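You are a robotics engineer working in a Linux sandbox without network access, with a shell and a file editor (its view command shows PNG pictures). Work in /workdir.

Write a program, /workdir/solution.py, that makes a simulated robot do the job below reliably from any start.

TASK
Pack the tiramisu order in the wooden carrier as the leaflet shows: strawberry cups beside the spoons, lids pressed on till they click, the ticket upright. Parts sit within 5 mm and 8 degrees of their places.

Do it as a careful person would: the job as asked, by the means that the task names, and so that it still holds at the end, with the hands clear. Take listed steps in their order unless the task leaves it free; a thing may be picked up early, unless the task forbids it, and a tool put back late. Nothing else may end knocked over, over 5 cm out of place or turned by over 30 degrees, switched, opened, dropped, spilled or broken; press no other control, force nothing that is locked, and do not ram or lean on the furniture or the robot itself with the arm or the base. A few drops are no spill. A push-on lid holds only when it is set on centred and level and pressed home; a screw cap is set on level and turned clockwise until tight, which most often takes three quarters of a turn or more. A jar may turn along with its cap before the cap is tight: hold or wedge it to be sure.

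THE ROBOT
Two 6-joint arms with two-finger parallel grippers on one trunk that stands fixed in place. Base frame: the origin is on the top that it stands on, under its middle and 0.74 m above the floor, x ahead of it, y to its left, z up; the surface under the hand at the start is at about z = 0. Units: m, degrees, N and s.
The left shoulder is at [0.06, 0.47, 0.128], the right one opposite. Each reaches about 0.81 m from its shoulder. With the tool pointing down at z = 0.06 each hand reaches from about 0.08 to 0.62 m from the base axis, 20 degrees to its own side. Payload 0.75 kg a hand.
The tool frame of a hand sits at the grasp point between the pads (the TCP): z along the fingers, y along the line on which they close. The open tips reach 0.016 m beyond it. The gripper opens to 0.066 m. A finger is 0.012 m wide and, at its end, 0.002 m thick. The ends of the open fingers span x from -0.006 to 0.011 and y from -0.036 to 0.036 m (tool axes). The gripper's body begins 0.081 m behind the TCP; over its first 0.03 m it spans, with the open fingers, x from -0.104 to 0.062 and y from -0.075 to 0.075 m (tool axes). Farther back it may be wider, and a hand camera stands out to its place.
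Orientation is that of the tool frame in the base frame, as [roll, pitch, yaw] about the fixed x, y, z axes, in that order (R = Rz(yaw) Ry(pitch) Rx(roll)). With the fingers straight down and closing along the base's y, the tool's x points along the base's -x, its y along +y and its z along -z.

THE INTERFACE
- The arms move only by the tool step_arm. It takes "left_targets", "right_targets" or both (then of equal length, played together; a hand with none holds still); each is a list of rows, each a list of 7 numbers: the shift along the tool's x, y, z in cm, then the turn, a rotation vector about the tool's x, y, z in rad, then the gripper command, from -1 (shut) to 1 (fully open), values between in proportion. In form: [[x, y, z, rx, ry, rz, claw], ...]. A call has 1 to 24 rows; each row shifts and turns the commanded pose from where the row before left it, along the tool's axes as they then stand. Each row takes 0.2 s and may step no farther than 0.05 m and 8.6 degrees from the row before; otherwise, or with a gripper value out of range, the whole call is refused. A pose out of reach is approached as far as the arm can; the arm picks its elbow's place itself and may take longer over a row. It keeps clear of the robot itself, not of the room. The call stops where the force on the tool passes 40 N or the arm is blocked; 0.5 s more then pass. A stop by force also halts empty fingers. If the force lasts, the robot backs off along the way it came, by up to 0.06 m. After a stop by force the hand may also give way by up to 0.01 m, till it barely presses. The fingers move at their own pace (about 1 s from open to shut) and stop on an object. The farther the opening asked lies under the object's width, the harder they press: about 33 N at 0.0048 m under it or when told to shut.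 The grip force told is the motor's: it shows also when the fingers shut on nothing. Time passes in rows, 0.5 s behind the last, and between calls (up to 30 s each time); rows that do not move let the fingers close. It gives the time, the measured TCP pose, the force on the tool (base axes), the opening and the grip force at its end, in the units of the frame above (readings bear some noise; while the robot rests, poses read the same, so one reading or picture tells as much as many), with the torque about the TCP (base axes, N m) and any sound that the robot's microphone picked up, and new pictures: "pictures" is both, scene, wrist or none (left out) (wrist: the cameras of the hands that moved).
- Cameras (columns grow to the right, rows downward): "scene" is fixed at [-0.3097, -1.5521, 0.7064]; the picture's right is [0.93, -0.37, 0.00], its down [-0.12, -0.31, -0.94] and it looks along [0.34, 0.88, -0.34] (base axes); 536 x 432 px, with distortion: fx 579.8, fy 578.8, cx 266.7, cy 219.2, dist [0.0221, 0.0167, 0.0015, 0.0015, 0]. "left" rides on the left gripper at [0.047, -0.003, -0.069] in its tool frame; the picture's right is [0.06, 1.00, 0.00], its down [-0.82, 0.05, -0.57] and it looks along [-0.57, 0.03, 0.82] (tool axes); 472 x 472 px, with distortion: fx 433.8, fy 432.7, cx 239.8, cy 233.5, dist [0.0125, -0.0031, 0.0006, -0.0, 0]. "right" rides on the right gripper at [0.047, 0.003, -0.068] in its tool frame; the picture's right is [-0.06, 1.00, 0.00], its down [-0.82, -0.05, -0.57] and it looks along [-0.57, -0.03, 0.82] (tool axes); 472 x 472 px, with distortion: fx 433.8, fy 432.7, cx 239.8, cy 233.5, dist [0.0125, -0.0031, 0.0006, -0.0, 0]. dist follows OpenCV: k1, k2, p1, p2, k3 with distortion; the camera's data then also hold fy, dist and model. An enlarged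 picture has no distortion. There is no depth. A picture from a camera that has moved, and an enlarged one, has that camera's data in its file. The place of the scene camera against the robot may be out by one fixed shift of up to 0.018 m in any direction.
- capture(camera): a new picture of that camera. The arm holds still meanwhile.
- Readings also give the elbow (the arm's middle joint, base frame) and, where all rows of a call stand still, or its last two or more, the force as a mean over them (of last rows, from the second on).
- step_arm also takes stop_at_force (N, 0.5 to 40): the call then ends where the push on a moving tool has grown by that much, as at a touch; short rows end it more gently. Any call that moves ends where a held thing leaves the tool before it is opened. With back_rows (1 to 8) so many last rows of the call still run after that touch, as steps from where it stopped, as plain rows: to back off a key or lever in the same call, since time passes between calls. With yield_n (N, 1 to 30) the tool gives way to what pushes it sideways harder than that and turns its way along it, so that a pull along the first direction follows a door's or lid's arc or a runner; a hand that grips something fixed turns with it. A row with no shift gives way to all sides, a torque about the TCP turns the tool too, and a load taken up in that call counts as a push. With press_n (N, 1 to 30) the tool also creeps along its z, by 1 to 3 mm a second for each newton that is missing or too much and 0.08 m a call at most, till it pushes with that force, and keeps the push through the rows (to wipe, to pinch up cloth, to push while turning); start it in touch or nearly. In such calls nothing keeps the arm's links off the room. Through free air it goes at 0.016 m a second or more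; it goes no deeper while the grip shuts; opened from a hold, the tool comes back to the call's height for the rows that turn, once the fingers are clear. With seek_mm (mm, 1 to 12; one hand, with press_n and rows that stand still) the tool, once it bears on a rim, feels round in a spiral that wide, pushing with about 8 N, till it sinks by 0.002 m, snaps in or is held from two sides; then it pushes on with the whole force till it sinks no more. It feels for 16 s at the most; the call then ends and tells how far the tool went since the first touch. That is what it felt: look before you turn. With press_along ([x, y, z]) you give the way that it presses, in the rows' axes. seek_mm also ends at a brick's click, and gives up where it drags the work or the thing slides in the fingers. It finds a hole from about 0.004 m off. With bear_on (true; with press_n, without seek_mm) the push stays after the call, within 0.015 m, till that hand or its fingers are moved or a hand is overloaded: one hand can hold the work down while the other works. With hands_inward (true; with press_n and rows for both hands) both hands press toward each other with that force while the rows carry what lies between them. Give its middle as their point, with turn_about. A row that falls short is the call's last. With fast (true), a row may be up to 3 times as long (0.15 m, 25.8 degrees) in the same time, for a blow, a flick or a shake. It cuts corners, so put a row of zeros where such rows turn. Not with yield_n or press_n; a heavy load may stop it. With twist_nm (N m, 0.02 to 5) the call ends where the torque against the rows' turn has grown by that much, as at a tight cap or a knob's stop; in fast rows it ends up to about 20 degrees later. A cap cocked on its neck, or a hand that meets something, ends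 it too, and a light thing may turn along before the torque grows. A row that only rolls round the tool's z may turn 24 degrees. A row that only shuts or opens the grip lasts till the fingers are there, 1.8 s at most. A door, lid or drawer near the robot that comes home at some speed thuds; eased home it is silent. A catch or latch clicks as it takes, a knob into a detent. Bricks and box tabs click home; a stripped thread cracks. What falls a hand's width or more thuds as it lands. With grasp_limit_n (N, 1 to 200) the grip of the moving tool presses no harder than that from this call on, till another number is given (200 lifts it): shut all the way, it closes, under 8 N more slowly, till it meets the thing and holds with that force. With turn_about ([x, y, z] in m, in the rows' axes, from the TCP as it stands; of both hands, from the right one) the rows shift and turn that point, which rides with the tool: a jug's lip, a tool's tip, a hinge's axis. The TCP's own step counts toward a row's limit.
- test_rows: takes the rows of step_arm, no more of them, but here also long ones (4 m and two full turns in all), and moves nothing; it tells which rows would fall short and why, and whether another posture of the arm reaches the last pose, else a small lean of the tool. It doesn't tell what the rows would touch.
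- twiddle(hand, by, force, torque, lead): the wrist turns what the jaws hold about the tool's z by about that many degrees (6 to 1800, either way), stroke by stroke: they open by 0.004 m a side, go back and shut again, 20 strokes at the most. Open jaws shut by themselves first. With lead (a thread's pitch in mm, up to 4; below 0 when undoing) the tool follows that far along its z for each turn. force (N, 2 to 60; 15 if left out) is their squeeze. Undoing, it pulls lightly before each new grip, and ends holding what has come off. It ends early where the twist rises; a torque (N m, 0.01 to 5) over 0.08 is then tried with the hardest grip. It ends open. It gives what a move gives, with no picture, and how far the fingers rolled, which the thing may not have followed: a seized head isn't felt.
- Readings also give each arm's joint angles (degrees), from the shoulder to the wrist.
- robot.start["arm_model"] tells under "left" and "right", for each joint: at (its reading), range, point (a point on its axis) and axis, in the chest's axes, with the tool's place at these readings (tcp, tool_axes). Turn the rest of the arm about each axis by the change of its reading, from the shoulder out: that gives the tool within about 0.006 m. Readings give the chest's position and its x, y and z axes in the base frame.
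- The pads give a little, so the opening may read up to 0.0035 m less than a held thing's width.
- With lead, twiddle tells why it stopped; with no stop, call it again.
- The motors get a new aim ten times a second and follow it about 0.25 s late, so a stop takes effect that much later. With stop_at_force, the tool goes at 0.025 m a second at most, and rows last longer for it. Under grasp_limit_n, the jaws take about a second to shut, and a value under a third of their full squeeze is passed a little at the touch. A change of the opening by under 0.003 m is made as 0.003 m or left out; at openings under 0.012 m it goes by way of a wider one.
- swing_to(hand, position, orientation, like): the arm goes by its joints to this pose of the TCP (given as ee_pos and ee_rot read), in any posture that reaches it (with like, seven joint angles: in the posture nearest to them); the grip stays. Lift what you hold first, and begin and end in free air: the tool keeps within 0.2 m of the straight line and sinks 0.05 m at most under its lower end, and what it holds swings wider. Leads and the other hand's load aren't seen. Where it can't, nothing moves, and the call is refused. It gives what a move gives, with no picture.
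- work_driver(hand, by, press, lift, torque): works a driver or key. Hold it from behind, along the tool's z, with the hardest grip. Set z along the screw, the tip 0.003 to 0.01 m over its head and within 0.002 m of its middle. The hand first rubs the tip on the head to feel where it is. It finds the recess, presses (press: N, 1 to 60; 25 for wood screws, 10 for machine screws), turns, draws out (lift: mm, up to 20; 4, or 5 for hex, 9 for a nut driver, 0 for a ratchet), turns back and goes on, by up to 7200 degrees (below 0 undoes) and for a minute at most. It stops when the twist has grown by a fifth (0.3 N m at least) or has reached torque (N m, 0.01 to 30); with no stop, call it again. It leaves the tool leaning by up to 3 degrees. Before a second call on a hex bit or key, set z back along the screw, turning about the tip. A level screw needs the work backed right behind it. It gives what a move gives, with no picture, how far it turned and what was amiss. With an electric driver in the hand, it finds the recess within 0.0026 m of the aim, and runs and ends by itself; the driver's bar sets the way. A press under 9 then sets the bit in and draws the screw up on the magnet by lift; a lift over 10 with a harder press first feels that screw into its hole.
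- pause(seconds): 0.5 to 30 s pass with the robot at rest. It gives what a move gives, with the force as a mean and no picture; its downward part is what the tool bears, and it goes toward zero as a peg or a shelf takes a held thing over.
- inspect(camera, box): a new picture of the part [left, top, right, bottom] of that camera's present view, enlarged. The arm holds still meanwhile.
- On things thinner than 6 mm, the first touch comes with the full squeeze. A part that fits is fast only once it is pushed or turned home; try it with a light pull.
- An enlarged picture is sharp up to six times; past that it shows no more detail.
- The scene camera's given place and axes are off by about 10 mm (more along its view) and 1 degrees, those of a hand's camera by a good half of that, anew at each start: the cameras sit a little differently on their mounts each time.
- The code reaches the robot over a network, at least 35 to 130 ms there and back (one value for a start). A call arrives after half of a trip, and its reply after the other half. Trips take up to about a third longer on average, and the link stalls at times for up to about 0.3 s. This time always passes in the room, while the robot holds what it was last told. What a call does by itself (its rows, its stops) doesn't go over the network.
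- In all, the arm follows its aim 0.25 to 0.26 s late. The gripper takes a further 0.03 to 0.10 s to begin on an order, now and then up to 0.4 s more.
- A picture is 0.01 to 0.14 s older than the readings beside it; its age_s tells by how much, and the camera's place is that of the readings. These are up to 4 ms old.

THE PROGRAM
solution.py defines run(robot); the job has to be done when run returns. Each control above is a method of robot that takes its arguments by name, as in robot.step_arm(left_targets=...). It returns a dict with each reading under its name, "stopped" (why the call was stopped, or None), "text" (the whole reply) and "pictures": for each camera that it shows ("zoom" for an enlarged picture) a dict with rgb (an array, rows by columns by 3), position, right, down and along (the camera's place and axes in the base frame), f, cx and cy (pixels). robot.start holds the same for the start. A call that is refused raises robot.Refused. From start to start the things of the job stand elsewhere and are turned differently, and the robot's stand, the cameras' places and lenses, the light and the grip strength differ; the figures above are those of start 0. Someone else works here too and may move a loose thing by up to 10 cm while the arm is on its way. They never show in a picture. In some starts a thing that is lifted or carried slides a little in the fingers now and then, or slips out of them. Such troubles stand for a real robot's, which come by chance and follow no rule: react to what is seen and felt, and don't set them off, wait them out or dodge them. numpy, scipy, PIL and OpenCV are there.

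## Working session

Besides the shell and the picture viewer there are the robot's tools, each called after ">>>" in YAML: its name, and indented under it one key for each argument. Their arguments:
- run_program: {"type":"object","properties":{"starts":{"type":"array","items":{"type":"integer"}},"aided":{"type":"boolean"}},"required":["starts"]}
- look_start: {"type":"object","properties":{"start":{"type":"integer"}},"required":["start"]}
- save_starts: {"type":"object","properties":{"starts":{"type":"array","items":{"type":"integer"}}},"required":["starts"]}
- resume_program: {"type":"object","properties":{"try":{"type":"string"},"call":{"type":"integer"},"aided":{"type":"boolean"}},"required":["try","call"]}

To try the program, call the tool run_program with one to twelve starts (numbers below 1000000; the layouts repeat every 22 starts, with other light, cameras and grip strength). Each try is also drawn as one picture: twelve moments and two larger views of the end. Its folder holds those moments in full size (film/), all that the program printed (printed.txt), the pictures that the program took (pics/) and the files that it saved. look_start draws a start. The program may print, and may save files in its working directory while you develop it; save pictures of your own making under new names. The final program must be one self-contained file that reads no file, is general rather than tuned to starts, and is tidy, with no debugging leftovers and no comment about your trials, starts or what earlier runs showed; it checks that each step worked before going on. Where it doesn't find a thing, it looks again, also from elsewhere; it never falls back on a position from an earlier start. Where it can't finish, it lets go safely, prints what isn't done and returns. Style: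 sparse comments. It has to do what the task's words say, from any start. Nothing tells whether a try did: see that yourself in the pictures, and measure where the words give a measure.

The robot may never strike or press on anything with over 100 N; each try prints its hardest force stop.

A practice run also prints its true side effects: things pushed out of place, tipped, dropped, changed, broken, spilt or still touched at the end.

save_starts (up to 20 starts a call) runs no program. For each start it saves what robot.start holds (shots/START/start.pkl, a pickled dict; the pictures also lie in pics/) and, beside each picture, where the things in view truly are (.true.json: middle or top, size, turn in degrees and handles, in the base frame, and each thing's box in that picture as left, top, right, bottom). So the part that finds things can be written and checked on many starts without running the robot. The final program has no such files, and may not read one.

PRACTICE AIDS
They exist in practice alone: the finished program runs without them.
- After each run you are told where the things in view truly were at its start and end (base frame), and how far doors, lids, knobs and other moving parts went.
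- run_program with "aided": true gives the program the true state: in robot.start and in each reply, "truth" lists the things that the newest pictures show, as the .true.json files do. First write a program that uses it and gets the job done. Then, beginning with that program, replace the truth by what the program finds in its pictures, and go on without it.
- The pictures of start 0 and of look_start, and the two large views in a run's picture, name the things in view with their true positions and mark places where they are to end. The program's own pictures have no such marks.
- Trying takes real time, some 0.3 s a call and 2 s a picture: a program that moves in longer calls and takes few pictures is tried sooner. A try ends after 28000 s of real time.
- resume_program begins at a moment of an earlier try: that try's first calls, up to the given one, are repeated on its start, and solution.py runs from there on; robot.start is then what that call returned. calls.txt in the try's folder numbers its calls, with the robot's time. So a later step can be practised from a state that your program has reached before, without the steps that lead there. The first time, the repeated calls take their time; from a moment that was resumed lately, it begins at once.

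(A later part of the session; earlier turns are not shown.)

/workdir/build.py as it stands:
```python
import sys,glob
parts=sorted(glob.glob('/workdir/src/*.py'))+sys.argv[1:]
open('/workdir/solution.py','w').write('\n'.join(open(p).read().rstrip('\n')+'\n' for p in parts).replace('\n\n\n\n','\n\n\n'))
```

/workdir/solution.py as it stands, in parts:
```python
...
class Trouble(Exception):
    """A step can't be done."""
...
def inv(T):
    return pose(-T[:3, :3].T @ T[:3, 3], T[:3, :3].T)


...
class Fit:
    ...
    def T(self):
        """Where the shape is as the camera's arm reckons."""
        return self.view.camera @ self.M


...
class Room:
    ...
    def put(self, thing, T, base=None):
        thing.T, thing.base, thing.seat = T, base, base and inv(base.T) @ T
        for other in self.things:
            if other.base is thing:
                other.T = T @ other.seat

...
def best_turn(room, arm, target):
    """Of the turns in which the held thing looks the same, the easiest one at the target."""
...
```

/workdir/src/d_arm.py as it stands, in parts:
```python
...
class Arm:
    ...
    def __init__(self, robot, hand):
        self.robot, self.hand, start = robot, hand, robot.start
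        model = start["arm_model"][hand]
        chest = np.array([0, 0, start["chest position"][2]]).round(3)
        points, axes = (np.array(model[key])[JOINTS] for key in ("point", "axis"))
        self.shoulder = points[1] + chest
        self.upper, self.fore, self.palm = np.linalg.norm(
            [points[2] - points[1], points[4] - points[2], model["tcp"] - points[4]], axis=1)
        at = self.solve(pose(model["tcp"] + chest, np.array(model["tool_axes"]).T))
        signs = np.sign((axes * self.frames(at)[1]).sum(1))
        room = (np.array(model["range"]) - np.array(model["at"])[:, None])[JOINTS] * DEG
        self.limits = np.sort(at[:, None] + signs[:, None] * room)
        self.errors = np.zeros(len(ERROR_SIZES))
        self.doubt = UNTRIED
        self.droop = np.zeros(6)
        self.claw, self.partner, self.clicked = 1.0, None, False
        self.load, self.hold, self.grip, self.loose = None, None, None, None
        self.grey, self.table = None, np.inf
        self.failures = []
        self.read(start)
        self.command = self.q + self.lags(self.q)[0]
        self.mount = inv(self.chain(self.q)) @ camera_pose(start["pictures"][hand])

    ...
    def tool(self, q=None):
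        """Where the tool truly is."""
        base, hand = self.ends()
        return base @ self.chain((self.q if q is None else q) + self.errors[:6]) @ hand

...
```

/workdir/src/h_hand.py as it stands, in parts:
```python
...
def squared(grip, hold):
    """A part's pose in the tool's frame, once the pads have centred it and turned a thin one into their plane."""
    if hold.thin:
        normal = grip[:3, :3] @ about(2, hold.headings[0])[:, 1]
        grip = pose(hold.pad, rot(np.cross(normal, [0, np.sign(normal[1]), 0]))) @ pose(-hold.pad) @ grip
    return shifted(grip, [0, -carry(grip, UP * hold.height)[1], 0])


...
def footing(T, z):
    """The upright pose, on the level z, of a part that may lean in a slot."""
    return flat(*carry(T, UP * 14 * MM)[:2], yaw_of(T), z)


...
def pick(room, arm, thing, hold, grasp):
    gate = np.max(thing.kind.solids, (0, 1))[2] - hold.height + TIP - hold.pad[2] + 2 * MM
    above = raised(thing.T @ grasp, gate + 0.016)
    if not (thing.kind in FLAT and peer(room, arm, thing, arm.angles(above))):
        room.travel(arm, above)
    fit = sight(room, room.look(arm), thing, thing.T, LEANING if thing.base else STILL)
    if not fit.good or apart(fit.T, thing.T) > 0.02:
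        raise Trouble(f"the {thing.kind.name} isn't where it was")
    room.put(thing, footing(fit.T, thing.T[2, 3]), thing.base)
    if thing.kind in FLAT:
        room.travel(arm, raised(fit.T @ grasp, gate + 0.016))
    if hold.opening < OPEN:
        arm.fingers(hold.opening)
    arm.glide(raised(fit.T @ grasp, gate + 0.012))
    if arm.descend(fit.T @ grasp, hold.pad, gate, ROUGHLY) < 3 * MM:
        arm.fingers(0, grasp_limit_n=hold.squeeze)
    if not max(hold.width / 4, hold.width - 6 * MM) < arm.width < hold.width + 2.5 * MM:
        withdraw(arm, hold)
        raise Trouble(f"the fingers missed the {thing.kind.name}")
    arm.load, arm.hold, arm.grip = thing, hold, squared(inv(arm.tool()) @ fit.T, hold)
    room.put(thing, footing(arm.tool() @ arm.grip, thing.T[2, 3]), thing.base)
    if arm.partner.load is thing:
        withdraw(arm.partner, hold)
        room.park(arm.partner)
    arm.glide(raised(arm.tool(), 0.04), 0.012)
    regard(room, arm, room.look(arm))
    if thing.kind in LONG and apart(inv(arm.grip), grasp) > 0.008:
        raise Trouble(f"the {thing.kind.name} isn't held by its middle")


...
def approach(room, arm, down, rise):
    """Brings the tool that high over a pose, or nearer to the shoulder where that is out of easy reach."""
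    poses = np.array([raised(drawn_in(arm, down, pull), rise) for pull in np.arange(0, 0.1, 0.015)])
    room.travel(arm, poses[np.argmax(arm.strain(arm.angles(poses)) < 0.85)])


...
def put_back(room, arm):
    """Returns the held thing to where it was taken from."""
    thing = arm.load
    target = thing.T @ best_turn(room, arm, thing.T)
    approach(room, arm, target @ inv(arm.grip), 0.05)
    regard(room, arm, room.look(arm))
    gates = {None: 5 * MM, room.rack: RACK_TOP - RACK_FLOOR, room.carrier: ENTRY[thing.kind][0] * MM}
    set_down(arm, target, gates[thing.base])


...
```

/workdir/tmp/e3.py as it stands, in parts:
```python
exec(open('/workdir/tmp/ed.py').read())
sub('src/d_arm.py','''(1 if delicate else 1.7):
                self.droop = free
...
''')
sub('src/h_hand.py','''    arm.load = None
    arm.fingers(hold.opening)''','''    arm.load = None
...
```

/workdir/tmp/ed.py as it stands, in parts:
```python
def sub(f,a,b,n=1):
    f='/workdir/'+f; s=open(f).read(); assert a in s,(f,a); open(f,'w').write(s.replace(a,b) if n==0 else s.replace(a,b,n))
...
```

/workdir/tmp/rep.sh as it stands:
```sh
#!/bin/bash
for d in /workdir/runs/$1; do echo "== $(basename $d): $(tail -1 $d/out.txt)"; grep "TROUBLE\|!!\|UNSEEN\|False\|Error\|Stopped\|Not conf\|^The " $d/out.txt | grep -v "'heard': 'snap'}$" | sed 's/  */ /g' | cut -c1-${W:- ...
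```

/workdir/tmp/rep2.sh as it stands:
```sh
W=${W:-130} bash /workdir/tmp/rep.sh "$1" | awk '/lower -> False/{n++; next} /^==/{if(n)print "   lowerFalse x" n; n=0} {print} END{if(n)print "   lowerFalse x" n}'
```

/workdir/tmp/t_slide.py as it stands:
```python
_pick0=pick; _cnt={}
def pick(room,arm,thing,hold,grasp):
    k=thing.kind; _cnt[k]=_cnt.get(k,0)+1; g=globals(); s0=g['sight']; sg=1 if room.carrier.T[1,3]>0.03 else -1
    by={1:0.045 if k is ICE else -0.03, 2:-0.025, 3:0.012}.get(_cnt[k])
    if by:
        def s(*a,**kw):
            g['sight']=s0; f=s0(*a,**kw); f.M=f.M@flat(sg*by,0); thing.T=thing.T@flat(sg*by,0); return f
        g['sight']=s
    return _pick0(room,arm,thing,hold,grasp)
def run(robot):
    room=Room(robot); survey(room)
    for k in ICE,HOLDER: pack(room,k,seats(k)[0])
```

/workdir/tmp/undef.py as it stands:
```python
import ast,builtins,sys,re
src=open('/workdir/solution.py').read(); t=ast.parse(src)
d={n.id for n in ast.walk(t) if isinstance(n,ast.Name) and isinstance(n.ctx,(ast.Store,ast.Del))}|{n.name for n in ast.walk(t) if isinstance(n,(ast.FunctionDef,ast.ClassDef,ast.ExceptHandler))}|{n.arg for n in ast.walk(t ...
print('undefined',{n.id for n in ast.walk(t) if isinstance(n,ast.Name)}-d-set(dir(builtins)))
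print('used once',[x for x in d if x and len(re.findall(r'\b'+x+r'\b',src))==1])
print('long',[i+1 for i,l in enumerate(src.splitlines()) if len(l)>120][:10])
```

```bash
cd /workdir && python3 - <<'E'
import sys; sys.path.insert(0,'tmp')
from ed import *
sub('src/h_hand.py','''    arm.load, arm.hold, arm.grip = thing, hold, squared(inv(arm.tool()) @ fit.T, hold)
    room.put(thing, footing(arm.tool() @ arm.grip, thing.T[2, 3]), thing.base)
''','''    arm.load, arm.hold, arm.pickup = thing, hold, arm.tool()
    arm.grip = squared(inv(arm.pickup) @ fit.T, hold)
    room.put(thing, footing(arm.pickup @ arm.grip, thing.T[2, 3]), thing.base)
''')
sub('src/h_hand.py','''> 0.008:
        raise Trouble(f"the {thing.kind.name} isn't held''','''> 0.008:
        room.put(thing, footing(arm.pickup @ arm.grip, thing.T[2, 3]), thing.base)
        raise Trouble(f"the {thing.kind.name} isn't held''')
sub('src/h_hand.py','''    target = thing.T @ best_turn(room, arm, thing.T)
    approach(''','''    try:
        target = thing.T @ best_turn(room, arm, thing.T)
    except Blocked:  # it has turned so far in the fingers that it can't be held level
        target = arm.pickup @ arm.grip
    approach(''')
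sub('src/d_arm.py','self.load, self.hold, self.grip, self.loose = None, None, None, None','self.load, self.hold, self.pickup, self.grip, self.loose = None, None, None, None, None')
E
python3 build.py tmp/t_slide.py tmp/logger.py && wc -l solution.py && cat tmp/logger.py
```

```text
2051 solution.py

import pickle as _pk, sys as _sys, traceback as _tb, time as _time
def wrap(a): return (a+np.pi)%(2*np.pi)-np.pi
_U=np.repeat([1000,1/DEG],3)
class _S: states={}; log=[]; fits=[]; t=0; truth={}; n=0
class _Log:
    def __init__(s, robot):
        s._r=robot; s.start=robot.start; s.Refused=robot.Refused; _S.log=[('start',{},s._slim(robot.start))]
    def _slim(s,r):
        r=dict(r); r['pictures']={k:{**p,'rgb':cv2.imencode('.png',np.ascontiguousarray(p['rgb']))[1]} for k,p in r.get('pictures',{}).items()}; return r
    def __getattr__(s,name):
        def call(**k):
            r=getattr(s._r,name)(**k); _S.log.append((name,k,s._slim(r))); _S.t=r.get('t',_S.t)
            odd={a:b for a,b in r.items() if b is not None and not isinstance(b,np.ndarray) and a not in ('t','text','pictures','truth','stopped','stops so far') and not a.startswith('stopped') and not a.startswith(('left_','right_','chest','left joints','right joints'))}
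            if r.get('stopped') or (odd and name!='capture'): _p('!!',name,r.get('stopped'),odd)
            return r
        return call
def _p(*a): print('%4d %5.0f'%(len(_S.log)-1,_S.t),*a)
_vi=View.__init__
def _view(s,picture,arm): s.i=len(_S.log)-1; _vi(s,picture,arm)
View.__init__=_view
_set=Fit.settle
def _se(s,reach): s.reach=reach; return _set(s,reach)
Fit.settle=_se
_sight=sight
def sight(room,view,thing,T,cov,doubt=None):
    f=_sight(room,view,thing,T,cov,doubt); a=view.arm
    _S.fits.append(dict(i=view.i,hand=a.hand,q=view.q,width=view.width,mount=a.mount,errors=a.errors,grey=a.grey,table=a.table,kind=thing.kind.name,guess=f.guess,prior=f.prior,reach=f.reach,behind=f.behind,M=f.M,support=f.support,count=f.count,good=f.good))
    if _S.n:
        tr=_S.log[view.i][2].get('truth'); e=''
        if tr:
            tr=tr['things'] if isinstance(tr,dict) else tr; c=carry(f.T,np.mean([np.min(thing.kind.solids,(0,1)),np.max(thing.kind.solids,(0,1))],0)*([0,0,1] if thing.kind is not CARRIER else 1))
            t=min([t for t in tr if thing.kind.name.split()[-1 if thing.kind.name[0]=='p' else 0] in t['name']],key=lambda t:np.linalg.norm(t['centre']-c),default=None)
            if t: e='tru %s y%.0f t%s'%((c-t['centre'])*1e3,wrap(yaw_of(f.T)-t['yaw']*DEG)/DEG,t['tilt'])
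        _p('   fit#%d'%(len(_S.fits)-1),a.hand[0],thing.kind.name[:6],'OK' if f.good else 'BAD','%.2f/%.2f'%(f.support,f.edged),f.count,untwist(inv(T)@f.T)*_U,e)
    return f
_desc=Arm.descend; _corr=Arm.correct
def _de(s,goal,point,gate,within):
    tr=[]; ps=[s.push(point)]
    def co(s,e,p): r=_corr(s,e,p); tr.append(s.error(goal,point)*_U); ps.append(s.push(point)); return r
    Arm.correct=co; tr.append(s.error(goal,point)*_U)
    try: r=_desc(s,goal,point,gate,within)
    finally: Arm.correct=_corr
    _p('   descend gate %.0f:'%(gate*1e3),' '.join('%.1f/%.1f'%(-e[2],np.hypot(*e[:2]))+('!%.0f'%(p-np.median(ps)) if abs(p-np.median(ps))>2.5 else '') for e,p in zip(tr,ps)),tr[-1][3:]); return r
Arm.descend=_de
_fing=Arm.fingers
def _fi(s,w,**k):
    r=_fing(s,w,**k)
    if w==0: _p('   shut %.1f F %s'%(s.width*1e3,r[s.hand+'_finger_force']))
    return r
Arm.fingers=_fi
_prs=Arm.press
def _pr(s,point):
    n=len(_S.log); T=s.tool(); _prs(s,point); _p('   press',*[np.array(r[2][s.hand+'_wrist_force']).round().astype(int) for r in _S.log[n:]],s.error(T,point)*_U)
Arm.press=_pr
def _wrap(name):
    f=globals()[name]
    def g(*a,**k):
        if name not in ('track','lower','place'): _p(name,*[x.hand if isinstance(x,Arm) else x.kind.name if isinstance(x,Thing) else x.name if isinstance(x,Kind) else '' for x in a],*(['tilt %.0f w%.0f'%(-np.arcsin(a[4][2,0])/DEG,a[3].width*1e3)] if name=='pick' else []))
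        if name=='pack': _S.states[len(_S.log)-1]=_state(a[0])
        try: r=f(*a,**k)
        except Trouble as e: _p(name,'TROUBLE',e); raise
        if name=='survey': _S.n=1; _S.room=a[0]; _p('carrier',a[0].carrier.T[:2,3],yaw_of(a[0].carrier.T)/DEG,[t.kind.name for t in a[0].things if t.T is None])
        if name=='check' and not a[1].seen_home: _p('UNSEEN')
        if isinstance(r,(bool,np.bool_)): _p(' ',name,'->',r)
        return r
    globals()[name]=g
for _n in ('survey','pack','pick','place','lower','check','search','put_back','recover','press_on','track','hand_over','relay'):
    if _n in globals(): _wrap(_n)
def _state(R):
    ix=lambda t: None if t is None else R.things.index(t)
    return _pk.dumps(dict(arms=[{k:v for k,v in vars(a).items() if k not in ('robot','partner','load','hold')} for a in R.arms],things=[{**{k:v for k,v in vars(t).items() if k not in ('kind','base')},'base':ix(t.base)} for t in R.things]))
_run=run
def run(robot):
    np.set_printoptions(suppress=True,precision=1,linewidth=200,floatmode='fixed')
    r=_Log(robot); out=_sys.stdout; _sys.stdout=open('out.txt','w',buffering=1); t0=_time.time()
    import builtins
    def pr(*a): builtins.print(*a); builtins.print(*a,file=out)
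    globals()['print']=lambda *a,**k: builtins.print(*a,**k) if k or _sys._getframe(1).f_code.co_name=='_p' else pr(*a)
    try: _run(r)
    except BaseException:
        print(_tb.format_exc(),flush=True); print(_tb.format_exc()[-300:],file=out)
    finally:
        _p('end, real %.0f s'%(_time.time()-t0)); _sys.stdout=out; _pk.dump(_S.log,open('log.pkl','wb')); _pk.dump(_S.fits,open('fits.pkl','wb')); _pk.dump(_S.states,open('states.pkl','wb'))
```

>>> run_program:
  starts: [78,85,86]

```text
start 78: the program ran to its end; ended at 542 s after 371 calls; force stops 0; side effects: none; picture: runs/041_start78/film.png
truly, at the start (base frame, m): wooden dessert carrier middle [0.308, 0.069, 0.02], turned -98.0 degrees; ice pack middle [0.393, 0.576, 0.012], turned 10.0 degrees; card pot holder middle [0.291, 0.362, 0.029], turned -95.0 degrees; coffee tiramisu cup middle [0.11, -0.005, 0.03], turned 3.0 degrees; coffee tiramisu cup middle [0.476, -0.049, 0.03], turned -150.0 degrees; strawberry tiramisu cup middle [0.273, -0.267, 0.03], turned 6.0 degrees; wooden dessert spoon middle [0.503, 0.465, 0.053], turned -90.0 degrees; wooden dessert spoon middle [0.503, 0.425, 0.053], turned -90.0 degrees; wooden dessert spoon middle [0.497, 0.385, 0.053], turned -90.0 degrees; wooden dessert spoon middle [0.503, 0.345, 0.053], turned -90.0 degrees; order ticket middle [0.502, 0.265, 0.049], turned -90.0 degrees; domed lid middle [0.198, -0.424, 0.008], turned -161.0 degrees; domed lid middle [0.407, -0.374, 0.008], turned -81.0 degrees; domed lid middle [0.435, -0.183, 0.008], turned -82.0 degrees; domed lid middle [0.499, -0.292, 0.008], turned -82.0 degrees; leaflet middle [0.639, -0.02, 0.133], turned -90.0 degrees
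truly, at the end (base frame, m): wooden dessert carrier middle [0.308, 0.069, 0.02], turned -98.0 degrees; ice pack middle [0.303, 0.079, 0.017], turned -98.0 degrees; card pot holder middle [0.303, 0.08, 0.06], turned -98.0 degrees; coffee tiramisu cup middle [0.11, -0.005, 0.03], turned 3.0 degrees; coffee tiramisu cup middle [0.476, -0.049, 0.03], turned -150.0 degrees; wooden dessert spoon middle [0.503, 0.465, 0.053], turned -90.0 degrees; wooden dessert spoon middle [0.503, 0.425, 0.053], turned -90.0 degrees; wooden dessert spoon middle [0.497, 0.385, 0.053], turned -90.0 degrees; wooden dessert spoon middle [0.503, 0.345, 0.053], turned -90.0 degrees; order ticket middle [0.502, 0.265, 0.049], turned -90.0 degrees; domed lid middle [0.198, -0.424, 0.008], turned -161.0 degrees; domed lid middle [0.407, -0.374, 0.008], turned -81.0 degrees; domed lid middle [0.435, -0.183, 0.008], turned -82.0 degrees; domed lid middle [0.499, -0.292, 0.008], turned -82.0 degrees; leaflet middle [0.639, -0.02, 0.133], turned -90.0 degrees; bread tray middle [0.255, -0.81, 0.015], turned -90.0 degrees

start 85: the program ran to its end; ended at 513 s after 331 calls; force stops 0; side effects: none; picture: runs/041_start85/film.png
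truly, at the start (base frame, m): wooden dessert carrier middle [0.335, 0.094, 0.02], turned -117.0 degrees; ice pack middle [0.293, 0.548, 0.012], turned -177.0 degrees; card pot holder middle [0.259, 0.366, 0.029], turned 170.0 degrees; coffee tiramisu cup middle [0.149, -0.147, 0.03], turned -90.0 degrees; strawberry tiramisu cup middle [0.204, -0.294, 0.03], turned -164.0 degrees; coffee tiramisu cup middle [0.264, -0.107, 0.03], turned -36.0 degrees; strawberry tiramisu cup middle [0.295, -0.215, 0.03], turned 21.0 degrees; wooden dessert spoon middle [0.502, 0.465, 0.053], turned -90.0 degrees; wooden dessert spoon middle [0.502, 0.425, 0.053], turned -90.0 degrees; wooden dessert spoon middle [0.497, 0.385, 0.053], turned -90.0 degrees; wooden dessert spoon middle [0.502, 0.345, 0.053], turned -90.0 degrees; order ticket middle [0.501, 0.265, 0.049], turned -90.0 degrees; domed lid middle [0.198, -0.433, 0.008], turned -91.0 degrees; domed lid middle [0.422, -0.415, 0.008], turned 5.0 degrees; domed lid middle [0.474, -0.147, 0.008], turned 50.0 degrees; domed lid middle [0.567, -0.292, 0.008], turned -51.0 degrees
truly, at the end (base frame, m): wooden dessert carrier middle [0.335, 0.094, 0.02], turned -117.0 degrees; ice pack middle [0.334, 0.106, 0.017], turned -117.0 degrees; card pot holder middle [0.333, 0.105, 0.06], turned 63.0 degrees; coffee tiramisu cup middle [0.149, -0.147, 0.03], turned -90.0 degrees; strawberry tiramisu cup middle [0.204, -0.294, 0.03], turned -164.0 degrees; coffee tiramisu cup middle [0.264, -0.107, 0.03], turned -36.0 degrees; strawberry tiramisu cup middle [0.295, -0.215, 0.03], turned 21.0 degrees; wooden dessert spoon middle [0.502, 0.465, 0.053], turned -90.0 degrees; wooden dessert spoon middle [0.502, 0.425, 0.053],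 turned -90.0 degrees; wooden dessert spoon middle [0.497, 0.385, 0.053], turned -90.0 degrees; wooden dessert spoon middle [0.502, 0.345, 0.053], turned -90.0 degrees; order ticket middle [0.501, 0.265, 0.049], turned -90.0 degrees; domed lid middle [0.198, -0.433, 0.008], turned -91.0 degrees; domed lid middle [0.422, -0.415, 0.008], turned 5.0 degrees; domed lid middle [0.474, -0.147, 0.008], turned 50.0 degrees; domed lid middle [0.567, -0.292, 0.008], turned -51.0 degrees

start 86: the program ran to its end; ended at 476 s after 299 calls; force stops 0; side effects: none; picture: runs/041_start86/film.png
truly, at the start (base frame, m): wooden dessert carrier middle [0.26, -0.026, 0.02], turned -93.0 degrees; ice pack middle [0.262, 0.482, 0.012], turned -151.0 degrees; card pot holder middle [0.262, 0.243, 0.029], turned -116.0 degrees; coffee tiramisu cup middle [0.043, -0.136, 0.03], turned -123.0 degrees; coffee tiramisu cup middle [0.312, -0.194, 0.03], turned -12.0 degrees; strawberry tiramisu cup middle [0.19, -0.201, 0.03], turned 121.0 degrees; wooden dessert spoon middle [0.452, 0.415, 0.053], turned -90.0 degrees; wooden dessert spoon middle [0.452, 0.375, 0.053], turned -90.0 degrees; wooden dessert spoon middle [0.447, 0.335, 0.053], turned -90.0 degrees; wooden dessert spoon middle [0.453, 0.295, 0.053], turned -90.0 degrees; order ticket middle [0.452, 0.215, 0.049], turned -90.0 degrees; domed lid middle [0.274, -0.341, 0.008], turned -175.0 degrees; domed lid middle [0.38, -0.454, 0.008], turned 85.0 degrees; domed lid middle [0.401, -0.243, 0.008], turned -128.0 degrees; domed lid middle [0.49, -0.372, 0.008], turned -79.0 degrees; leaflet middle [0.568, -0.067, 0.133], turned -86.0 degrees
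truly, at the end (base frame, m): wooden dessert carrier middle [0.26, -0.026, 0.02], turned -93.0 degrees; card pot holder middle [0.253, -0.016, 0.06], turned -92.0 degrees; coffee tiramisu cup middle [0.043, -0.136, 0.03], turned -123.0 degrees; coffee tiramisu cup middle [0.312, -0.194, 0.03], turned -12.0 degrees; strawberry tiramisu cup middle [0.19, -0.201, 0.03], turned 121.0 degrees; wooden dessert spoon middle [0.452, 0.415, 0.053], turned -90.0 degrees; wooden dessert spoon middle [0.452, 0.375, 0.053], turned -90.0 degrees; wooden dessert spoon middle [0.447, 0.335, 0.053], turned -90.0 degrees; wooden dessert spoon middle [0.453, 0.295, 0.053], turned -90.0 degrees; order ticket middle [0.452, 0.215, 0.049], turned -90.0 degrees; domed lid middle [0.274, -0.341, 0.008], turned -175.0 degrees; domed lid middle [0.38, -0.454, 0.008], turned 85.0 degrees; domed lid middle [0.401, -0.243, 0.008], turned -128.0 degrees; domed lid middle [0.49, -0.372, 0.008], turned -79.0 degrees; leaflet middle [0.568, -0.067, 0.133], turned -86.0 degrees
```

```bash
cd /workdir && bash tmp/rep2.sh '041_*' | head -40; rm -rf tmp/src_042; cp -r src tmp/src_042; python3 build.py && python3 tmp/undef.py; python3 build.py tmp/logger.py && wc -l solution.py; df -h /workdir | tail -1
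```

```text
== 041_start78:  371   542 end, real 452 s
 65 122 pick TROUBLE the ice pack isn't held by its middle
 101 170 pick TROUBLE the ice pack isn't held by its middle
 224 324 pick TROUBLE the pot holder isn't held by its middle
 259 379 pick TROUBLE the pot holder isn't held by its middle
 296 434 pick TROUBLE the pot holder isn't held by its middle
   lowerFalse x4
== 041_start85:  331   513 end, real 409 s
 67 125 pick TROUBLE the ice pack isn't held by its middle
 100 180 !! step_arm stopped in row 7 (left hand): the held thing left the tool; the commanded pose is now the measured one {}
 100 180 pick TROUBLE the ice pack slipped out of the fingers
 122 214 !! step_arm stopped in row 7 (left hand): the held thing left the tool; the commanded pose is now the measured one {}
 122 214 pick TROUBLE the ice pack slipped out of the fingers
 191 309 pick TROUBLE the pot holder isn't held by its middle
 234 371 pick TROUBLE the pot holder isn't held by its middle
 273 430 pick TROUBLE the pot holder isn't held by its middle
== 041_start86:  299   476 end, real 373 s
 65 124 pick TROUBLE the ice pack isn't held by its middle
 103 185 pick TROUBLE the ice pack isn't held by its middle
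 187 302 pick TROUBLE the pot holder isn't held by its middle
 227 363 pick TROUBLE the pot holder isn't held by its middle
 255 410 pick TROUBLE the pot holder isn't where it was
undefined set()
used once []
long []
2038 solution.py
/dev/vda        252G   11G   71G  14% /
```

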